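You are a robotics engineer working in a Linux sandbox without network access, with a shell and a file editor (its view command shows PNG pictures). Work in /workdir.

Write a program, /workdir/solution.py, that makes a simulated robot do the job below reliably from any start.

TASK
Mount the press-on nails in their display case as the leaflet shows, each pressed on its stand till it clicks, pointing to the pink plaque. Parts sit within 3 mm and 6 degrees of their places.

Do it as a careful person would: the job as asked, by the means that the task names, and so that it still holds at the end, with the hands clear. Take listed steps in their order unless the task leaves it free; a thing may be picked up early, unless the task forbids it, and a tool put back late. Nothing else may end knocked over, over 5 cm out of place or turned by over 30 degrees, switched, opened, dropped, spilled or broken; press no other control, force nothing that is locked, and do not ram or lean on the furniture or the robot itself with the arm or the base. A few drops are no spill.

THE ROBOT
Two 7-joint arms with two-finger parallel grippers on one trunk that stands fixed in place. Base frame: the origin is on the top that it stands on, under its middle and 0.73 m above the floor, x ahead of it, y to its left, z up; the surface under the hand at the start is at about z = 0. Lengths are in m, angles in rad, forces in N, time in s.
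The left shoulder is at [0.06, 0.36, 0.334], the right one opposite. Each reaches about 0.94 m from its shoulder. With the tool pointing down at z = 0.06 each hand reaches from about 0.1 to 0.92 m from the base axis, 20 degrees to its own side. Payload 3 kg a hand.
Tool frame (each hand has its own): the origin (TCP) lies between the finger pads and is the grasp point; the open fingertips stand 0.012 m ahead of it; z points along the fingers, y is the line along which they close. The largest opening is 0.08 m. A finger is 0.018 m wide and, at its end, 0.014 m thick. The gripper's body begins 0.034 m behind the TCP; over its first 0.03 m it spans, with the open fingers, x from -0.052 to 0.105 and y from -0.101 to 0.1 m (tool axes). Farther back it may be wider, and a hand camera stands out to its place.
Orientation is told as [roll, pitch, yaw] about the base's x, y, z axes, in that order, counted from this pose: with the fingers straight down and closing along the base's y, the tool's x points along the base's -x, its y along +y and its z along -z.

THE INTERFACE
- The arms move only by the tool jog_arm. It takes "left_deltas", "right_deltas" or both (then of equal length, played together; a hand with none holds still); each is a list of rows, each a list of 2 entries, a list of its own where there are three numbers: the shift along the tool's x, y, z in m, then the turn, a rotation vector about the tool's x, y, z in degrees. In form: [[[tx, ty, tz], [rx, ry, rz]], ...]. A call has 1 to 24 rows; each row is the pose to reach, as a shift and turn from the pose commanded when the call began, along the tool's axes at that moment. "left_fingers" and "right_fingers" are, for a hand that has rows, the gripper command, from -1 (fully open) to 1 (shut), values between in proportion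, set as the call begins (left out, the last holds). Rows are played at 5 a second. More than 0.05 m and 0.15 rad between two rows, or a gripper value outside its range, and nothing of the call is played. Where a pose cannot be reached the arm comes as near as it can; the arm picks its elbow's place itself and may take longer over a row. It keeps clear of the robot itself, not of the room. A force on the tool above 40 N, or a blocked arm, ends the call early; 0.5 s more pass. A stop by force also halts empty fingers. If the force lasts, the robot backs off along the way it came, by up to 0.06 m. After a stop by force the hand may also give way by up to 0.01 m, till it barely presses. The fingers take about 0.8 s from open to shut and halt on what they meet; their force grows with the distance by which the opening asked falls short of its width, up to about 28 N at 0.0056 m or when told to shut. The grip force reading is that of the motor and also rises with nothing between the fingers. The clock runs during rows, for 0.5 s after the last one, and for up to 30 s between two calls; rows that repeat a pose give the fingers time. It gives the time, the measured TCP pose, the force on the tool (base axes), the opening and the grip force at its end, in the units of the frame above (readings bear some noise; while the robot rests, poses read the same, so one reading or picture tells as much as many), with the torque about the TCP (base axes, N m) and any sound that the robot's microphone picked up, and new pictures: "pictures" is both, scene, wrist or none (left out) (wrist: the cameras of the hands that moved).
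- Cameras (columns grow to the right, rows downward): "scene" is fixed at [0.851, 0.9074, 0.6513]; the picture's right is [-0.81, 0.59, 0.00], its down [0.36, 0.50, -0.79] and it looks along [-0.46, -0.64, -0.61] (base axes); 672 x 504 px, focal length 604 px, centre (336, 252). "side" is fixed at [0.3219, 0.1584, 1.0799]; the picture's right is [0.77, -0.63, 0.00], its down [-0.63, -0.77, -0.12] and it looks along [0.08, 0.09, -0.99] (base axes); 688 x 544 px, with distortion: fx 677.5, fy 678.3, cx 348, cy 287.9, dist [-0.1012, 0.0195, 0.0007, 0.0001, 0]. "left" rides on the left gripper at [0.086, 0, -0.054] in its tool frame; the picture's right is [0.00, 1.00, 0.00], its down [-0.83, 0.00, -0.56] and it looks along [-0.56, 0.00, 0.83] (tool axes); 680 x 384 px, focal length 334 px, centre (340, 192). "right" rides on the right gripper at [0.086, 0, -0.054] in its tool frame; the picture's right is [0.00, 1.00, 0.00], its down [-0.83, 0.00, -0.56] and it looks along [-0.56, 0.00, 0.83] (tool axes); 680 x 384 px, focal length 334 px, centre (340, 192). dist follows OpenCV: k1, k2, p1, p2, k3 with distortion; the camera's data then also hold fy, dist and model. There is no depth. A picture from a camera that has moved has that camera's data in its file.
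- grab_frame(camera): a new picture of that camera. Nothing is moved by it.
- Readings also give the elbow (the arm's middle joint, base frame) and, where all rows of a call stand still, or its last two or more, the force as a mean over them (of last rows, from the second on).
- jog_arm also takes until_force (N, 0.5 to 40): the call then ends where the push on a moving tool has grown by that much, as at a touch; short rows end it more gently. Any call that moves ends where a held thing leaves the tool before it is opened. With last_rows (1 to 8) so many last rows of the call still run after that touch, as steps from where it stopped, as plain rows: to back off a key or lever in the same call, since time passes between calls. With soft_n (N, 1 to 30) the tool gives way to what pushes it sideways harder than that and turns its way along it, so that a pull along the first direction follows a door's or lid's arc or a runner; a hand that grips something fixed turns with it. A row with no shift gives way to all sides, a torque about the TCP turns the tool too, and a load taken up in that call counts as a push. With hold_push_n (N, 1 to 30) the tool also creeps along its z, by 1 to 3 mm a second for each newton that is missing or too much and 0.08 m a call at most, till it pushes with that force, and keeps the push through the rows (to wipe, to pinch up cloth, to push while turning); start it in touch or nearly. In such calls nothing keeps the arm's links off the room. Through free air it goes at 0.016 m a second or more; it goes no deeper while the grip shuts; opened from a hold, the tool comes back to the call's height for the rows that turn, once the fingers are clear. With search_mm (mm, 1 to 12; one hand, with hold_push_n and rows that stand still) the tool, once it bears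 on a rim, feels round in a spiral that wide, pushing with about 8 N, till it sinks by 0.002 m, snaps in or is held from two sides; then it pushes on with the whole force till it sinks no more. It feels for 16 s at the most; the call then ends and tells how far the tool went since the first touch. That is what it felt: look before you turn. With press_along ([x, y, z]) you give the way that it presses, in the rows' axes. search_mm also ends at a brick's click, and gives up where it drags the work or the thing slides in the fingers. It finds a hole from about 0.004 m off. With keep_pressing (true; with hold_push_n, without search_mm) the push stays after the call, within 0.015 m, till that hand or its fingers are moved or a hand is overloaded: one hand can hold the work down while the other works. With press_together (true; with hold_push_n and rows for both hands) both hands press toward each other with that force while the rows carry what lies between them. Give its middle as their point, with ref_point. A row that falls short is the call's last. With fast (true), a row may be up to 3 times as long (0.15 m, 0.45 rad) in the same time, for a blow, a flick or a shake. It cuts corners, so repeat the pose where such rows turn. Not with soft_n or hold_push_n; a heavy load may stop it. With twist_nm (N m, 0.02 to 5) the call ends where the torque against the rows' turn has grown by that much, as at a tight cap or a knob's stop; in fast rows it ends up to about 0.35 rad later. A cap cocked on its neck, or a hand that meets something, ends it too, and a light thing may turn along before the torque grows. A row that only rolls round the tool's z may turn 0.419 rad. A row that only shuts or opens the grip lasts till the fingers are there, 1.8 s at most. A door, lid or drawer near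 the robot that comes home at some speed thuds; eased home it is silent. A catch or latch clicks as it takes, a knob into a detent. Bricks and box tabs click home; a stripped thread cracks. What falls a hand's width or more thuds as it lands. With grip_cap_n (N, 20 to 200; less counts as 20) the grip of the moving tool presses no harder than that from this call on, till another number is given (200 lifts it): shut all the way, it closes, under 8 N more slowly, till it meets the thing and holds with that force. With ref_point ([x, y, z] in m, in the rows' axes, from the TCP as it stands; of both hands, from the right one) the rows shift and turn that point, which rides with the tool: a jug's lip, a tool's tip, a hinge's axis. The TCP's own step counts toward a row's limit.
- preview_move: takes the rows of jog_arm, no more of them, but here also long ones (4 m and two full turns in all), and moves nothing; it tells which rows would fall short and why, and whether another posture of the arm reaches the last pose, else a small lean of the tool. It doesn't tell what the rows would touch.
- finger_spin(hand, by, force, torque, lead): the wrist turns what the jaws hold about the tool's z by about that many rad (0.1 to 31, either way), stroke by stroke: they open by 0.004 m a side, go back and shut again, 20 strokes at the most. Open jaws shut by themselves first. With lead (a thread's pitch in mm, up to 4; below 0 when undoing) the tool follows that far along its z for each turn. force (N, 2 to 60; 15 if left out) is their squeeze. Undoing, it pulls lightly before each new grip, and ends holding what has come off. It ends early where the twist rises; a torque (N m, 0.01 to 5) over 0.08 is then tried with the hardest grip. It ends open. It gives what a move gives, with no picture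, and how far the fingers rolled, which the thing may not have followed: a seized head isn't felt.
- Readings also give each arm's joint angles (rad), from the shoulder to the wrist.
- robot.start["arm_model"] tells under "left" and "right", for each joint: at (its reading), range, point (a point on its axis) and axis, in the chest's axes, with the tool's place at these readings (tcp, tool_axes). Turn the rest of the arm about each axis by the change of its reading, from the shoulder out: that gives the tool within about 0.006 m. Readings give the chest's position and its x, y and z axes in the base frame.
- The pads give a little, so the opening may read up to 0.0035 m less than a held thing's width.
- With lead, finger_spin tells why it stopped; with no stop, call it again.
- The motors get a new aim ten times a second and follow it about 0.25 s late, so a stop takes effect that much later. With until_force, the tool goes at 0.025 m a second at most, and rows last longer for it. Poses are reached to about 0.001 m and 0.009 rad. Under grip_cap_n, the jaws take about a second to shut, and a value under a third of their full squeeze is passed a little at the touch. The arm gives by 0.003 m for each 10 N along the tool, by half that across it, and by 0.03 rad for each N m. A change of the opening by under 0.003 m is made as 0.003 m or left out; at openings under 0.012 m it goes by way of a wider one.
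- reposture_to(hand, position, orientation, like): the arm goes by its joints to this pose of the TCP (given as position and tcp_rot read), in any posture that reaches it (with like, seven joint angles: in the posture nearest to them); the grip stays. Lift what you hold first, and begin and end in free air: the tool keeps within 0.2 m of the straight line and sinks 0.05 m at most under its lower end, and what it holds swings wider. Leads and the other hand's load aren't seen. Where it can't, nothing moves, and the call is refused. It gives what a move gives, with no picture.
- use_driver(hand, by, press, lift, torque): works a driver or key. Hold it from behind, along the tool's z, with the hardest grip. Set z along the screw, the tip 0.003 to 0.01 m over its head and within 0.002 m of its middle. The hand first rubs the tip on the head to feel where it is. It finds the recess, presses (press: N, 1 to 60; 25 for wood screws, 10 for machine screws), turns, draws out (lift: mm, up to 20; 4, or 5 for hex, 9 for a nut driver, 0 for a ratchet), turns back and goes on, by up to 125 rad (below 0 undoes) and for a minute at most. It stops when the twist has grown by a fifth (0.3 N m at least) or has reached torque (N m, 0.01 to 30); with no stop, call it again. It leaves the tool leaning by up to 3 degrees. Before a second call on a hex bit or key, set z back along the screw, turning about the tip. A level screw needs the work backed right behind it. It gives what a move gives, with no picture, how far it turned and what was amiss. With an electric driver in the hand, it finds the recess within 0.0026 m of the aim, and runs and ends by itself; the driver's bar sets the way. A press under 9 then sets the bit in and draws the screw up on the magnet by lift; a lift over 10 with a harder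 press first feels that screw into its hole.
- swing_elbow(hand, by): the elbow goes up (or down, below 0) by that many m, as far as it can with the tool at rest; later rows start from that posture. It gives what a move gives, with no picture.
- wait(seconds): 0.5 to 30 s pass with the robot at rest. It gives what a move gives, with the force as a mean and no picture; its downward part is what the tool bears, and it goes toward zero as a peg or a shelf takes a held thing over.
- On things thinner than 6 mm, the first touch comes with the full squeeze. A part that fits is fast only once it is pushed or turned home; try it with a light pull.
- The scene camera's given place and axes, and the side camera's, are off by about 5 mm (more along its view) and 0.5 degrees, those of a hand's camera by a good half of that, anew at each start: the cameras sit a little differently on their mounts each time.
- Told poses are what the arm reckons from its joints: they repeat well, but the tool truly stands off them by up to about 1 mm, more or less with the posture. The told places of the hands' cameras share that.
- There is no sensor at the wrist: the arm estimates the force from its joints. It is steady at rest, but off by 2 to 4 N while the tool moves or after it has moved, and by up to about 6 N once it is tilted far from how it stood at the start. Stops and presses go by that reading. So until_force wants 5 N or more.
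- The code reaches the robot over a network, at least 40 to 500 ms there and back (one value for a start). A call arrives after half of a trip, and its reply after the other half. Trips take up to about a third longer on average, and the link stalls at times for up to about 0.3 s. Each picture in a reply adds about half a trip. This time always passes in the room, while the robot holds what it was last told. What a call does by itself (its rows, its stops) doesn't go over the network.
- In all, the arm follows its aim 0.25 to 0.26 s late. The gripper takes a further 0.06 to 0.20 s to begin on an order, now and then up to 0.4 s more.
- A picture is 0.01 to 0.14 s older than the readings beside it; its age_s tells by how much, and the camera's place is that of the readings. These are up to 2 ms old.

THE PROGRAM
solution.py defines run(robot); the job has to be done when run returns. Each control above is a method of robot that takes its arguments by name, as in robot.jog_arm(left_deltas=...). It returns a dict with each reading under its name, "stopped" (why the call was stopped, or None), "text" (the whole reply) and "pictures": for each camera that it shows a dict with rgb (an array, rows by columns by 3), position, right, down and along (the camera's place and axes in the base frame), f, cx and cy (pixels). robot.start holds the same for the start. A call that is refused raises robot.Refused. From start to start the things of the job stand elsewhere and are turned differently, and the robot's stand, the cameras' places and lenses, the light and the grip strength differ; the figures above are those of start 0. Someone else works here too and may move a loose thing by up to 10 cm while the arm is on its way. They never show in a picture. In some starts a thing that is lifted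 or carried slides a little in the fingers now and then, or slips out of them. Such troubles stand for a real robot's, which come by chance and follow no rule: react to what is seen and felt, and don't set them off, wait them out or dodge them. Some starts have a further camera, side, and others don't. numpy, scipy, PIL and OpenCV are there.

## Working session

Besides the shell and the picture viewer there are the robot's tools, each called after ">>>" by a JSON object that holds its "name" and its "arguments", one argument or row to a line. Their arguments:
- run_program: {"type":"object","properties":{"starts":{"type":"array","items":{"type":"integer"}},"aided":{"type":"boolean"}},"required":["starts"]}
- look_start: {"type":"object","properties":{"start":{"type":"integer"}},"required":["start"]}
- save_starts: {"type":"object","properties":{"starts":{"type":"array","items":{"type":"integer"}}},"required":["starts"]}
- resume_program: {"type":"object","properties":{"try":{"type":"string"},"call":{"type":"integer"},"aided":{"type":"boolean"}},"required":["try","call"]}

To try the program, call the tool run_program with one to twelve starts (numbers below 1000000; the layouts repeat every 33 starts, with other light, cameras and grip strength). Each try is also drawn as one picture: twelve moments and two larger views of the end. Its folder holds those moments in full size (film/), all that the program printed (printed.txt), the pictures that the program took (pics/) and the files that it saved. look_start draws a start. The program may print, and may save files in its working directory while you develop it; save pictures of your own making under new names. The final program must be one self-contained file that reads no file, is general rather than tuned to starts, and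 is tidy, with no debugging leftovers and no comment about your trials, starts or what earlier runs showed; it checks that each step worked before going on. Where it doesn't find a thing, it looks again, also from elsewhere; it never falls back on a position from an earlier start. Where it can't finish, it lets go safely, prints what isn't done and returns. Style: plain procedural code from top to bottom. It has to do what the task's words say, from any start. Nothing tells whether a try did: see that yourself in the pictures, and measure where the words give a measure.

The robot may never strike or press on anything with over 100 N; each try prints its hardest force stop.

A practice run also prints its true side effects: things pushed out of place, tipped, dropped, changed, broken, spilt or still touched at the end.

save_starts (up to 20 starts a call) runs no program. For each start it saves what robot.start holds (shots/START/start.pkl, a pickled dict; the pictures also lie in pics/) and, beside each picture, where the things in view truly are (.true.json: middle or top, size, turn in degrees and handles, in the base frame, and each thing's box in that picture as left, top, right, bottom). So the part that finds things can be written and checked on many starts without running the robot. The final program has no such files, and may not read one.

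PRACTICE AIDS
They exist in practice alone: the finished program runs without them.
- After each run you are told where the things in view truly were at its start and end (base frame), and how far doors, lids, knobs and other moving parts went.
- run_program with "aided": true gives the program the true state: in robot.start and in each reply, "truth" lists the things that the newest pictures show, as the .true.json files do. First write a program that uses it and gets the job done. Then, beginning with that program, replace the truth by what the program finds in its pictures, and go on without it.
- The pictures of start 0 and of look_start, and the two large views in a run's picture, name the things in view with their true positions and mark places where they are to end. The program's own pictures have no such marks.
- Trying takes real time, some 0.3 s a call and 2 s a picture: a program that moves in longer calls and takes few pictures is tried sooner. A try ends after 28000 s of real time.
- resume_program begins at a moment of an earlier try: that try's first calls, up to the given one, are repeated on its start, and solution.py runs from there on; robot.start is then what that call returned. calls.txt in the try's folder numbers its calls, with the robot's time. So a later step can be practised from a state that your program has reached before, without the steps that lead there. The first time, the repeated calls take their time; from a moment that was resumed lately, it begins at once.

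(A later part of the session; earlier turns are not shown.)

View /tmp/v.png

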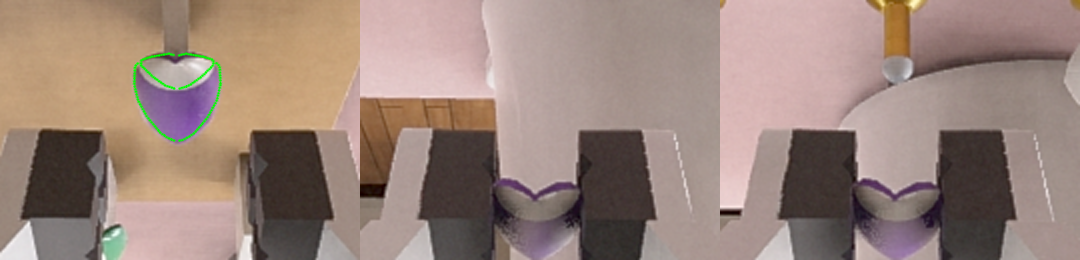

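```bash
cd /workdir && wc -l src/*.py && cat src/a_arm.py | head -330
```

```text
  203 src/a_arm.py
  152 src/b_things.py
  273 src/c_plan.py
  188 src/d_move.py
  234 src/e_see.py
  332 src/f_find.py
  428 src/g_job.py
 1810 total
"""Mounts the press-on nails in their display case: five stands, five nails, then the cover."""
import collections
import itertools
import math

import cv2
import numpy as np
from scipy.sparse.csgraph import dijkstra
from scipy.spatial.transform import Rotation

state = {}


class Trouble(Exception):
    """A step didn't go as it should."""


# ---------------------------------------------------------------- poses, as 4 x 4 matrices

def turn(axis, angle):
    """Rotation matrices about a coordinate axis."""
    cos, sin = np.cos(angle), np.sin(angle)
    i, j = (axis + 1) % 3, (axis + 2) % 3
    matrix = np.zeros(np.shape(angle) + (3, 3))
    matrix[..., axis, axis] = 1
    matrix[..., i, i] = matrix[..., j, j] = cos
    matrix[..., j, i] = sin
    matrix[..., i, j] = -sin
    return matrix


def pose_from(place, axes):
    pose = np.eye(4)
    pose[:3, :3], pose[:3, 3] = axes, place
    return pose


def at(x=0.0, y=0.0, z=0.0, yaw=0.0, pitch=0.0, roll=0.0):
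    return pose_from((x, y, z), turn(2, yaw) @ turn(1, pitch) @ turn(0, roll))


def nudge(change):
    """The pose for a shift and a rotation vector."""
    return pose_from(change[:3], Rotation.from_rotvec(change[3:]).as_matrix())


def between(start, end):
    """The shift and rotation vector from one pose to another, in the axes of the first."""
    change = inverse(start) @ end
    return np.r_[change[:3, 3], Rotation.from_matrix(change[:3, :3]).as_rotvec()]


def inverse(pose):
    return pose_from(-pose[:3, 3] @ pose[:3, :3], pose[:3, :3].T)


def placed(pose, points):
    return np.asarray(points) @ pose[:3, :3].T + pose[:3, 3]


def yaw_of(pose):
    return math.atan2(pose[1, 0], pose[0, 0])


def apart(first, second):
    """The distance between two poses, seen from above."""
    return np.linalg.norm(first[:2, 3] - second[:2, 3])


def difference(first, second):
    """How far one pose is from another; a turn counts as the shift of a point 0.05 m away."""
    return np.linalg.norm(between(first, second) * (1, 1, 1, 0.05, 0.05, 0.05))


def turned(pose, count):
    """A pose at several turns about the upright line through it."""
    return [pose_from(pose[:3, 3], turn(2, yaw) @ pose[:3, :3]) for yaw in np.linspace(0, 2 * math.pi, count, endpoint=False)]


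def wrap(angle):
    return (angle + math.pi) % (2 * math.pi) - math.pi


# ---------------------------------------------------------------- the robot

SIDE = {"left": 1, "right": -1}
OTHER = {"left": "right", "right": "left"}
LOW = np.array([-2.862, -1.728, -2.862, 0.105, -2.862, -0.576, -3.648])
HIGH = np.array([2.862, 1.728, 2.862, 3.037, 2.862, 3.124, 2.077])
UPPER_ARM = np.array([0.0825, 0, 0.316])
FOREARM = np.array([-0.0825, 0, 0.384])
WRIST = np.array([-0.088, 0, 0.2072])
DOWNWARD = at(pitch=math.pi)
CAMERA = at(0.0864, 0, -0.0538, pitch=-0.597) @ at(yaw=math.pi / 2)

# Balls that fill an arm: link, place in the link's axes, radius.
ARM_BALLS = np.array(
    [[0, 0, 0.073, 0.005, 0.057], [0, 0, -0.06, 0, 0.055], [0, 0.01, 0, -0.08, 0.068], [1, 0, 0, 0.08, 0.065],
     [1, 0, 0, 0.16, 0.058], [2, -0.065, 0, -0.08, 0.058], [2, 0, 0.05, 0, 0.06], [2, 0, -0.05, 0, 0.06],
     [3, -0.05, 0, 0.06, 0.06], [3, -0.0825, 0, 0.12, 0.058], [3, -0.0825, 0, 0.18, 0.058],
     [4, 0, 0.06, -0.15, 0.04], [4, 0, 0.085, -0.08, 0.036], [4, 0, 0.08, 0.003, 0.047], [4, 0, 0, 0, 0.053],
     [5, -0.045, 0, 0, 0.048], [5, -0.087, 0, -0.031, 0.044], [5, -0.087, 0, 0.02, 0.045],
     [6, 0, 0, -0.125, 0.046], [6, 0, 0.06, -0.125, 0.031], [6, -0.034, 0, -0.051, 0.02],
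     [6, -0.034, 0, -0.075, 0.02], [6, 0.086, 0, -0.065, 0.024]]
    + [[6, 0, y, -0.072, 0.031] for y in np.linspace(-0.071, 0.071, 5)]
    + [[6, 0, y, -0.052, 0.018] for y in np.linspace(-0.083, 0.083, 7)])
# Balls that fill the arms' feet and the mast between them: place, radius, and how far off the robot keeps its arms.
TRUNK_BALLS = np.array(
    [[x, 0.36 * side, *rest] for side in (1, -1) for x, *rest in
     ((0.06, 0.03, 0.075, 0.108), (0.06, 0.085, 0.068, 0.108), (0.06, 0.14, 0.06, 0.107), (0.06, 0.2, 0.06, 0.082),
      (-0.02, 0.04, 0.09, 0.11))]
    + [[0.02 - 0.2 * z, 0, z, 0.015, 0.022] for z in np.arange(0.1, 1.1, 0.035)])


def shoulder(hand):
    return np.array([0.06, 0.36 * SIDE[hand], 0.334])


def link_frames(hand, joints):
    """Origin and axes of the seven links; the last is the tool."""
    axes = [np.eye(3)]
    for i in range(7):
        angle = joints[..., i]
        axes.append(axes[-1] @ (turn(1, angle) if i % 2 else turn(2, -SIDE[hand] * angle)))
    root = shoulder(hand) + 0 * axes[1][..., 0]
    elbow = root + axes[3] @ UPPER_ARM
    wrist = elbow + axes[4] @ FOREARM
    return list(zip([root, root, elbow, elbow, wrist, wrist, wrist + axes[6] @ WRIST], axes[1:]))


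def postures(hand, tool):
    """The joint angles that give this tool pose, for many angles of the last joint."""
    sign = -SIDE[hand]
    q7 = np.arange(LOW[6] + 0.03, HIGH[6], 0.05)
    sixth = tool[:3, :3] @ turn(2, -sign * q7)
    span = tool[:3, 3] - sixth @ WRIST - shoulder(hand)
    a, b = np.linalg.norm(UPPER_ARM), np.linalg.norm(FOREARM)
    bend = math.atan2(UPPER_ARM[0], UPPER_ARM[2]) - math.atan2(FOREARM[0], FOREARM[2])
    with np.errstate(invalid="ignore"):
        q4 = bend + np.arccos(((span ** 2).sum(1) - a * a - b * b) / (2 * a * b))
        span4 = turn(1, -q4) @ UPPER_ARM + FOREARM
        span6 = np.einsum("nij,ni->nj", sixth, span)
        twist = np.arcsin(-span6[:, 1] / span4[:, 0])
    found = []
    for q5 in (twist, math.pi - twist):
        q6 = np.arctan2(span4[:, 0] * np.cos(q5), span4[:, 2]) - np.arctan2(span6[:, 0], span6[:, 2])
        third = sixth @ turn(1, -q6) @ turn(2, -q5) @ turn(1, -q4)
        for s in (1, -1):
            q1 = np.arctan2(s * third[:, 1, 2], s * third[:, 0, 2])
            q2 = s * np.arccos(np.clip(third[:, 2, 2], -1, 1))
            q3 = np.arctan2(s * third[:, 2, 1], -s * third[:, 2, 0])
            found.append(np.stack([sign * q1, q2, sign * q3, q4, sign * q5, q6, q7], 1))
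    middle = (LOW + HIGH) / 2
    joints = middle + wrap(np.concatenate(found) - middle)
    return joints[((joints > LOW) & (joints < HIGH)).all(1)]


def lowered(hand, joints, depth):
    """The postures to which a jog straight down leads, as it turns the joints no more than it has to."""
    for _ in range(4):
        frames = link_frames(hand, joints)
        axes = np.stack([own[..., 1] if i % 2 else -SIDE[hand] * own[..., 2] for i, (_, own) in enumerate(frames)], 1)
        levers = frames[6][0][:, None] - np.stack([frames[i][0] for i in (0, 0, 0, 3, 4, 5, 6)], 1)
        motion = np.concatenate([np.cross(axes, levers), axes], -1)
        joints = joints - (motion @ np.linalg.inv(motion.swapaxes(1, 2) @ motion + 1e-6 * np.eye(6)))[..., 2] * depth / 4
    return joints


def arm_balls(hand, joints):
    """Where the arm's balls are; the left arm mirrors the right one up to the hand."""
    centres = []
    for link, (origin, axes) in enumerate(link_frames(hand, joints)):
        own = ARM_BALLS[ARM_BALLS[:, 0] == link, 1:4] * (1, 1 if link == 6 else -SIDE[hand], 1)
        centres.append(origin[..., None, :] + own @ axes.swapaxes(-1, -2))
    return np.concatenate(centres, -2)


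def gaps(centres, radii, others, other_radii):
    """For each posture, the smallest gap between two sets of balls."""
    squares = ((centres ** 2).sum(-1)[..., None] + (others ** 2).sum(-1)[..., None, :]
               - 2 * centres @ others.swapaxes(-1, -2))
    return (np.sqrt(np.abs(squares)) - radii[:, None] - other_radii).min((-1, -2))


def own_gap(hand, joints, other_joints):
    """For each posture, how much nearer the robot would let the arm come to the rest of it."""
    centres, radii = arm_balls(hand, joints), ARM_BALLS[:, 4]
    others = np.vstack([TRUNK_BALLS[:, :3], arm_balls(OTHER[hand], other_joints)])
    return np.minimum(gaps(centres[:, 4:], radii[4:], others, np.r_[TRUNK_BALLS[:, 4], radii + 0.023]),
                      gaps(centres[:, 13:], radii[13:], centres[:, :5], radii[:5] + 0.024))


def joints_of(hand):
    return np.array(state["reading"][hand + "_joint angles"])


def tool_of(hand):
    roll, pitch, yaw = state["reading"][hand + "_tcp_rot"]
    return at(*state["reading"][hand + "_position"], yaw, pitch, roll) @ DOWNWARD


def width_of(hand):
    return state["reading"][hand + "_width"]
```

```bash
cd /workdir && cat src/g_job.py | head -420
```

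```text
# ---------------------------------------------------------------- handling things

def close_on(plan):
    """Shut the fingers on a thing and give the opening asked; on a nail no further than needed, lest they ride up on it."""
    name, hand = plan["name"], plan["hand"]
    least = END_GRIP if by_ends(name, plan["hold"]) else width_across(name) - 0.007 if name in NAILS else 0
    for asked in [*np.arange(width_of(hand) - 0.011, least + 0.003, -0.0035)] * (plan["rough"] and name in NAILS) + [least]:
        set_fingers(hand, asked)
        if width_of(hand) > asked + 0.0012:
            break
    return asked


def grip(plan):
    """Close the fingers on a thing as planned; tells whether it lay where the plan has it."""
    name, hand, hold, things = plan["name"], plan["hand"], plan["hold"], state["things"]
    log("plan", name, hand, "cost %.1f" % plan["cost"], "lean %.2f" % math.asin((plan["pose"] @ hold)[2, 0]))
    things[name] = plan["pose"]
    state["fumbles"][name] += 1
    learn_camera(hand)
    travel(hand, plan["joints"])
    set_fingers(hand, plan["opening"])
    views = [look(hand)]
    tool = confirm(name, views) @ hold
    if difference(tool, plan["pose"] @ hold) > 0.015:
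        return False
    move(hand, at(z=0.06) @ tool, at(z=0.035 if name in (*STANDS, "cover") else 0.02) @ tool, until_force=12)
    pose = confirm(name, views + [look(hand)])
    if difference(pose @ hold, tool) > 0.008:
        return False
    tool = pose @ hold
    if name in NAILS and is_upright(pose) and not is_perched(pose) and not by_ends(name, hold):
        move(hand, at(z=0.008) @ tool, step=0.005, until_force=12)
        if not touch_down(hand, 0.018):
            raise Trouble(f"there is nothing under the {name}")
    else:
        move(hand, at(z=0.015) @ tool, tool, step=0.005, until_force=12)
        if name in NAILS:
            home_in(hand, tool, 0.0008, 0.00025 if is_perched(pose) else 0.001)
    log("before grip", between(tool_of(hand), tool))
    plan["asked"] = close_on(plan)
    expected = 0.03 if by_ends(name, hold) else width_across(name)
    log("after grip", between(tool_of(hand), tool), width_of(hand), "asked", plan["asked"], "rough" * plan["rough"])
    if width_of(hand) < plan["asked"] + 0.0012 or not (plan["rough"] or -0.0045 < width_of(hand) - expected < 0.002):
        set_fingers(hand, plan["opening"])
        forget(name)
        raise Trouble(f"the fingers didn't get the {name}")
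    state["fumbles"][name] = 0
    return True


def pick(plan, tries=0):
    """Take a thing up, for so many tries at its place in the base; tells whether it is in the hand."""
    name, hand, things = plan["name"], plan["hand"], state["things"]
    if not grip(plan):
        return False
    if name in NAILS and is_on_rib(things[name]):
        rib = inverse(things["rack"]) @ things[name]
        state["free ribs"].append(rib)
        state["rib way"] = rib[:3, 1]
    hold = inverse(things[name]) @ tool_of(hand)
    hold = hold @ at(y=inverse(hold)[1, 3])
    state["held"] = {"hand": hand, "name": name, "opening": plan["opening"], "hold": hold, "as taken": hold,
                     "rest": things[name], "tries": tries, "asked": plan["asked"], "width": width_of(hand)}
    aim = state["aim"][hand]
    move(hand, at(z=0.012) @ aim, step=0.004)
    jog(hand, HOVER @ aim)
    return True


def carry(goals):
    """Bring the held thing above the handiest of some goals, and give that goal."""
    held = state["held"]
    planes = obstacles(held["name"], goals[0], state["things"])
    cost, joints, goal = cheapest(held["hand"], goals, held["hold"], planes, held["opening"] - 0.002)
    log("carry cost %.1f" % cost)
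    if joints is None:
        held["tries"] = 0
        raise Trouble(f"the place for the {held['name']} is out of reach")
    travel(held["hand"], joints)
    return goal


def let_go(hand):
    state["held"] = None
    set_fingers(hand, min(width_of(hand) + 0.008, 0.08))
    move(hand, at(z=0.02) @ state["aim"][hand], step=0.005)
    jog(hand, at(z=0.07) @ state["aim"][hand])


def table_goals(name, posture, turns=12):
    """Poses in which a thing can be left on the table in some posture."""
    return [goal for spot in free_spots(name, 0.14 if name == "cover" else 0.07)
            for goal in turned(spot @ grounded(name, posture), turns)]


def set_down(goals=None):
    """Leave the held thing on the table, as it was taken if no goals are given, and look at it anew."""
    held = state["held"]
    hand, name = held["hand"], held["name"]
    goal = carry(goals or table_goals(name, held["rest"]))
    move(hand, at(z=0.05) @ goal @ held["hold"], until_force=12)
    if not touch_down(hand, 0.028):
        touch_down(hand, 0.03)
    state["things"][name] = goal
    state["held"] = None
    forget(name)
    let_go(hand)


def hand_over():
    """Pass the held nail to the other hand, which takes it from its top side."""
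    held = state["held"]
    hand, other, name = held["hand"], OTHER[held["hand"]], held["name"]
    giving, waiting, ends = plan_meeting(hand, name, held["hold"])
    set_fingers(other, END_OPENING)
    travel(hand, giving)
    follow_route(other, waiting)
    check_hold(look(hand))
    tool = state["things"][name] @ ends
    try:
        move(other, tool @ at(z=-0.03), tool, step=0.01, until_force=12)
        set_fingers(other, END_GRIP)
        log("hand over", between(tool_of(other), tool), width_of(other))
        if not END_GRIP + 0.0007 < width_of(other) < 0.03:
            raise Trouble(f"the {other} hand didn't get the {name} nail")
        state["held"] = dict(held, hand=other, hold=ends, opening=END_OPENING, rest=np.eye(4), asked=END_GRIP, width=width_of(other))
    finally:
        empty = OTHER[state["held"]["hand"]] if state["held"] else other
        set_fingers(empty, width_of(empty) + 0.012)
        jog(empty, state["aim"][empty] @ at(z=-0.09))


def fetch(name):
    """Get a thing out of a tight spot into the open; one that has fallen, by any grip."""
    things, state["fumbles"][name] = state["things"], 0
    goals, manner = table_goals(name, things[name]), rough_holds if has_fallen(name) else holds
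    plan = plan_transfer(name, goals, things, manner=manner)
    if plan["cost"] > 12 and make_way(name, goals, plan["cost"], manner):
        return
    if plan["cost"] == np.inf:
        doubt(name)
        raise Trouble(f"the {name} is out of reach")
    if pick(plan):
        set_down()


def take(plan, goals, tries):
    """Pick a thing up as planned or, if that is awkward, do what makes it easier; tells whether it is in the hand."""
    if plan["cost"] > (5 if tries else 9) and make_way(plan["name"], goals, plan["cost"]):
        return False
    if plan["cost"] == np.inf:
        fetch(plan["name"])
        return False
    return pick(plan, tries)


def set_upright(name):
    """Turn a fallen nail over between the hands, or raise a fallen stand so far that it tips onto its foot when let go."""
    goals = table_goals(name, at(pitch=0.42) if name in STANDS else state["things"][name])
    if not take(plan_transfer(name, goals, state["things"]), goals, 0):
        return
    if name in NAILS:
        hand_over()
    set_down(goals if name in STANDS else None)


def slide(plan):
    """Slide the base or the rack over the table."""
    name, hand = plan["name"], plan["hand"]
    if not grip(plan):
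        return
    change, before, start = plan["goal"] @ inverse(state["things"][name]), tool_of(hand), state["aim"][hand]
    end = pose_from((*(change @ start)[:2, 3], start[2, 3]), turn(2, yaw_of(change)) @ start[:3, :3])
    jog(hand, end, step=0.007, until_force=15)
    state["things"].update(moved_to(name, tool_of(hand) @ inverse(before) @ state["things"][name]))
    let_go(hand)


def make_way(name, goals, cost, manner=holds):
    """Move the cover, the rack or the thing itself, if that makes its way to the goals easier; tells whether it did."""
    things, best, limit, changes = state["things"], None, min(cost, 30), []
    if name in NAILS and is_on_rib(things[name]) and state["free ribs"]:
        changes.append(("rack", small_shifts("rack")))
    if name != "cover" and plan_transfer(name, goals, without(things, "cover"), limit - 1, manner)["cost"] < limit:
        changes.append(("cover", table_goals("cover", things["cover"])))
    if manner is holds:
        changes.append((name, table_goals(name, things[name], 1 if len(alike(name, things[name])) > 2 else 6)))
    for mover, poses in changes:
        handling, weight = 3 if mover in NAILS else 1, 1 if mover == name else 1 / 3
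        for pose in poses:
            after = plan_transfer(name, goals, moved_to(mover, pose), limit - handling, manner)["cost"] + handling
            if after < limit:
                plan = plan_transfer(mover, alike(mover, pose), things, (limit - after) / weight)
                if plan["cost"] < np.inf:
                    best, limit = plan, after + weight * plan["cost"]
    log("make way", name, "%.1f -> %.1f" % (cost, limit), best and best["name"])
    if best and best["name"] == "rack":
        slide(best)
    elif best and pick(best):
        set_down(alike(best["name"], best["goal"]))
    return best is not None


def arrange_base():
    """Slide the empty base a little if that makes its holes much easier to reach."""
    def toil(base, limit):
        things = {**without(state["things"], "cover", *STANDS), "base": base}
        things.update({name: base @ seat(index) for index, name in enumerate(STANDS)})
        total = 0
        for name in ("red", "green", "blue", "purple", "white"):
            goal = base @ place_of(name)
            planes = obstacles(name, goal, things)
            place_only = min(extra + reach(hand, goal @ hold, planes, opening - 0.002)[0]
                             for extra, hold, opening in holds(name, goal, planes) for hand in SIDE)
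            total += min(plan_transfer(name, [goal], things, 7)["cost"], 7 + min(place_only, 20))
            if total > limit:
                break
        return total

    things = state["things"]
    best, limit = None, toil(things["base"], np.inf) - 5
    log("base awkwardness %.1f" % (limit + 5))
    for pose in small_shifts("base") if limit > 12 else []:
        after = toil(pose, limit)
        if after < limit:
            plan = plan_transfer("base", [pose], things, 3 * (limit - after))
            if plan["cost"] < np.inf:
                best, limit = plan, after + plan["cost"] / 3
    log("base then %.1f" % limit, best is not None)
    if best:
        slide(best)
    state["base arranged"] = not best or difference(things["base"], best["goal"]) < 0.01


# ---------------------------------------------------------------- the job

def line_up(name, place):
    """Bring the held part just above its place; gives the place and the tool's pose for it."""
    held, things = state["held"], state["things"]
    hand = held["hand"]
    goal = carry(alike(name, things["base"] @ place))
    place, planned = inverse(things["base"]) @ goal, goal @ held["hold"]
    views = [look(hand)]
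    check_hold(views[0])
    tool = confirm("base", views) @ place @ held["hold"]
    if difference(tool, planned) > 0.02:
        raise Trouble("the base or the hold isn't as planned")
    move(hand, at(z=0.07) @ tool, at(z=0.058 if name == "cover" else 0.025) @ tool, until_force=12)
    views.append(look(hand))
    check_hold(views[1], 0.18)
    tool = confirm("base", views) @ place @ held["hold"]
    if name == "cover":
        move(hand, at(z=0.055) @ tool, at(z=0.016) @ tool, step=0.005, until_force=8)
    move(hand, at(z=0.017) @ tool, at(z=0.0105) @ tool, step=0.004, until_force=8)
    home_in(hand, at(z=0.0105) @ tool, 0.0004, 0.0004)
    return place, tool


def sink_in(hand, tool):
    """Lower the held part till it rests in its place; where it lands on an edge, try a little aside."""
    above = state["aim"][hand]
    shifts = sorted(itertools.product(range(-4, 5), (-1, 0, 1)), key=lambda shift: math.hypot(0.6 * shift[0], shift[1]))
    for shift in shifts[:19 if is_held("cover") else 11 if state["held"]["name"] in {*STANDS, *state["clicked"]} else 1]:
        if any(shift):
            aside = at(*turn(2, yaw_of(tool)) @ (*shift, 0) * 0.001) @ above
            move(hand, above, at(z=0.003) @ aside, aside, step=0.003)
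        touch_down(hand, 0.0145, 5)
        log("lowered", shift, between(tool_of(hand), tool))
        if tool_of(hand)[2, 3] < tool[2, 3] + 0.0032:
            return
    state["held"]["tries"] -= 1
    raise Trouble(f"the {state['held']['name']} doesn't go in")


def install(name, place):
    """Put the held part in its place."""
    hand = state["held"]["hand"]
    place, tool = line_up(name, place)
    sink_in(hand, tool)
    state["placed"][name] = place
    let_go(hand)
    review(hand, name)


def review(hand, name):
    """Look at the base and at the part that was just set in it."""
    note("base", state["things"]["base"])
    views = [look(hand)]
    confirm("base", views)
    check_placed(name, views)


def press_on(name):
    """Press a nail onto its stand with the shut fingertips, harder and harder, till it clicks."""
    things = state["things"]
    plan = plan_transfer(name, [things[name]], things, manner=touches)
    if plan["cost"] > 12 and make_way(name, [things[name]], plan["cost"], touches):
        return
    if plan["cost"] == np.inf:
        raise Trouble(f"the {name} nail is out of reach")
    hand = plan["hand"]
    log("press plan", name, hand, "cost %.1f" % plan["cost"], "lean %.2f" % math.asin(plan["hold"][2, 0]), "yaw %.0f" % math.degrees(yaw_of(plan["hold"])))
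    learn_camera(hand)
    travel(hand, plan["joints"])
    set_fingers(hand, plan["opening"])
    tool = confirm("base", [look(hand)]) @ place_of(name) @ plan["hold"]
    move(hand, at(z=0.05) @ tool, at(z=0.01) @ tool, until_force=8)
    home_in(hand, at(z=0.01) @ tool, 0.0006, 0.0008)
    touch_down(hand, 0.014, 5)
    touching = aim = state["aim"][hand]
    while name not in state["clicked"] and state["reading"][hand + "_wrist_force"][2] < 31 and aim[2, 3] > touching[2, 3] - 0.025:
        aim = at(*0.8 * (touching - tool_of(hand))[:2, 3], -0.0022) @ aim
        stopped = jog(hand, aim)["stopped"]
        log("press", between(tool_of(hand), tool), state["reading"][hand + "_wrist_force"], name in state["clicked"])
        if stopped or tool_of(hand)[2, 3] < tool[2, 3] - 0.004:
            break
    jog(hand, touching, at(z=0.01) @ touching, step=0.004)
    jog(hand, HOVER @ touching)
    set_fingers(hand, 0.03)
    if name not in state["clicked"]:
        forget(name)
        raise Trouble(f"the {name} nail didn't click")
    review(hand, name)
    state["inspected"] &= name != NAILS[-1]


def steps_left():
    """The leaflet's steps that aren't done: what each is called, the parts that would do, and their place."""
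    loose = [name for name in STANDS if name not in state["placed"]]
    return ([(f"stand in hole {index + 1}", loose, seat(index)) for index in range(5) if stand_in(index) is None]
            + [(name + " nail" * (name in NAILS), [name], place_of(name))
               for name in (*NAILS, "cover") if name not in state["placed"] or name not in {*state["clicked"], "cover"}])


def work_on(names, place):
    """Do the next thing that brings one of these parts to a place in the base."""
    things, held = state["things"], state["held"]
    goals = alike(names[0], things["base"] @ place)
    if held:
        if held["name"] in names and held["tries"] > 0:
            install(held["name"], place)
        else:
            set_down()
        return
    if names[0] in state["placed"]:
        press_on(names[0])
        return
    fallen = [name for name in names if not is_upright(things[name]) or has_fallen(name) and state["fumbles"][name] > 2]
    names = [name for name in names if name not in fallen]
    if fallen and (not names or state["setbacks"] < 5):
        (fetch if state["fumbles"][fallen[0]] > 2 else set_upright)(fallen[0])
        return
    plan = {"cost": np.inf, "name": names[0]}
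    for name in sorted(names, key=lambda name: apart(things[name], goals[0])):
        plan = min(plan, plan_transfer(name, goals, things, plan["cost"] - 0.5), key=lambda option: option["cost"])
    take(plan, goals, 3)


def back_off():
    """Bring the hands up into free air."""
    for hand in SIDE:
        rise(hand, 0.16 if is_held("cover") else 0.12)


def begin(robot):
    """The hands start over the work, so the wall is on the side away from them."""
    side = 1 if robot.start["left_position"][1] + robot.start["right_position"][1] > 0 else -1
    state.update({"robot": robot, "reading": dict(robot.start), "near": "left" if side > 0 else "right",
                  "along": np.array([1, side, 0]) / math.sqrt(2), "inward": np.array([1, -side, 0]) / math.sqrt(2),
                  "things": {}, "last seen": {}, "home": {}, "placed": {}, "held": None, "clicked": set(),
                  "askew": [], "fumbles": collections.Counter(), "mistaken": [], "setbacks": 0, "free ribs": [], "base arranged": False, "inspected": True, "failed": [], "rng": np.random.default_rng(0),
                  "mount": {hand: CAMERA for hand in SIDE}, "calibrated": set(),
                  "table tint": {hand: np.float32([0.22, 0.03, 4.8]) for hand in SIDE}})
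    state["aim"] = {hand: tool_of(hand) for hand in SIDE}


def finish():
    """Leave the hands empty and clear of everything."""
    try:
        back_off()
        if state["held"]:
            set_down()
    except Trouble as trouble:
        print(trouble)
    if state["held"]:
        hand = state["held"]["hand"]
        state["held"] = None
        while tool_of(hand)[2, 3] > 0.02 and not jog(hand, at(z=-0.03) @ state["aim"][hand], step=0.002, until_force=6)["stopped"]:
            pass
        set_fingers(hand, min(width_of(hand) + 0.008, 0.08))
    for hand in SIDE:
        rise(hand, 0.2)


def run(robot):
    begin(robot)
    for hand in SIDE:
        rise(hand, 0.34)
    effort = {}
    while steps_left():
        step, names, place = steps_left()[0]
        if step not in effort:
            state["setbacks"] = 0
        effort[step] = effort.get(step, 0) + 1
        if effort[step] > 40:
            break
        try:
            back_off()
            find_missing()
            if not state["base arranged"]:
                arrange_base()
            elif state["placed"] and not state["inspected"] and not state["held"]:
                inspect_base()
            else:
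                work_on(names, place)
        except (Trouble, robot.Refused) as trouble:
            print(f"{step}: {trouble}")
```

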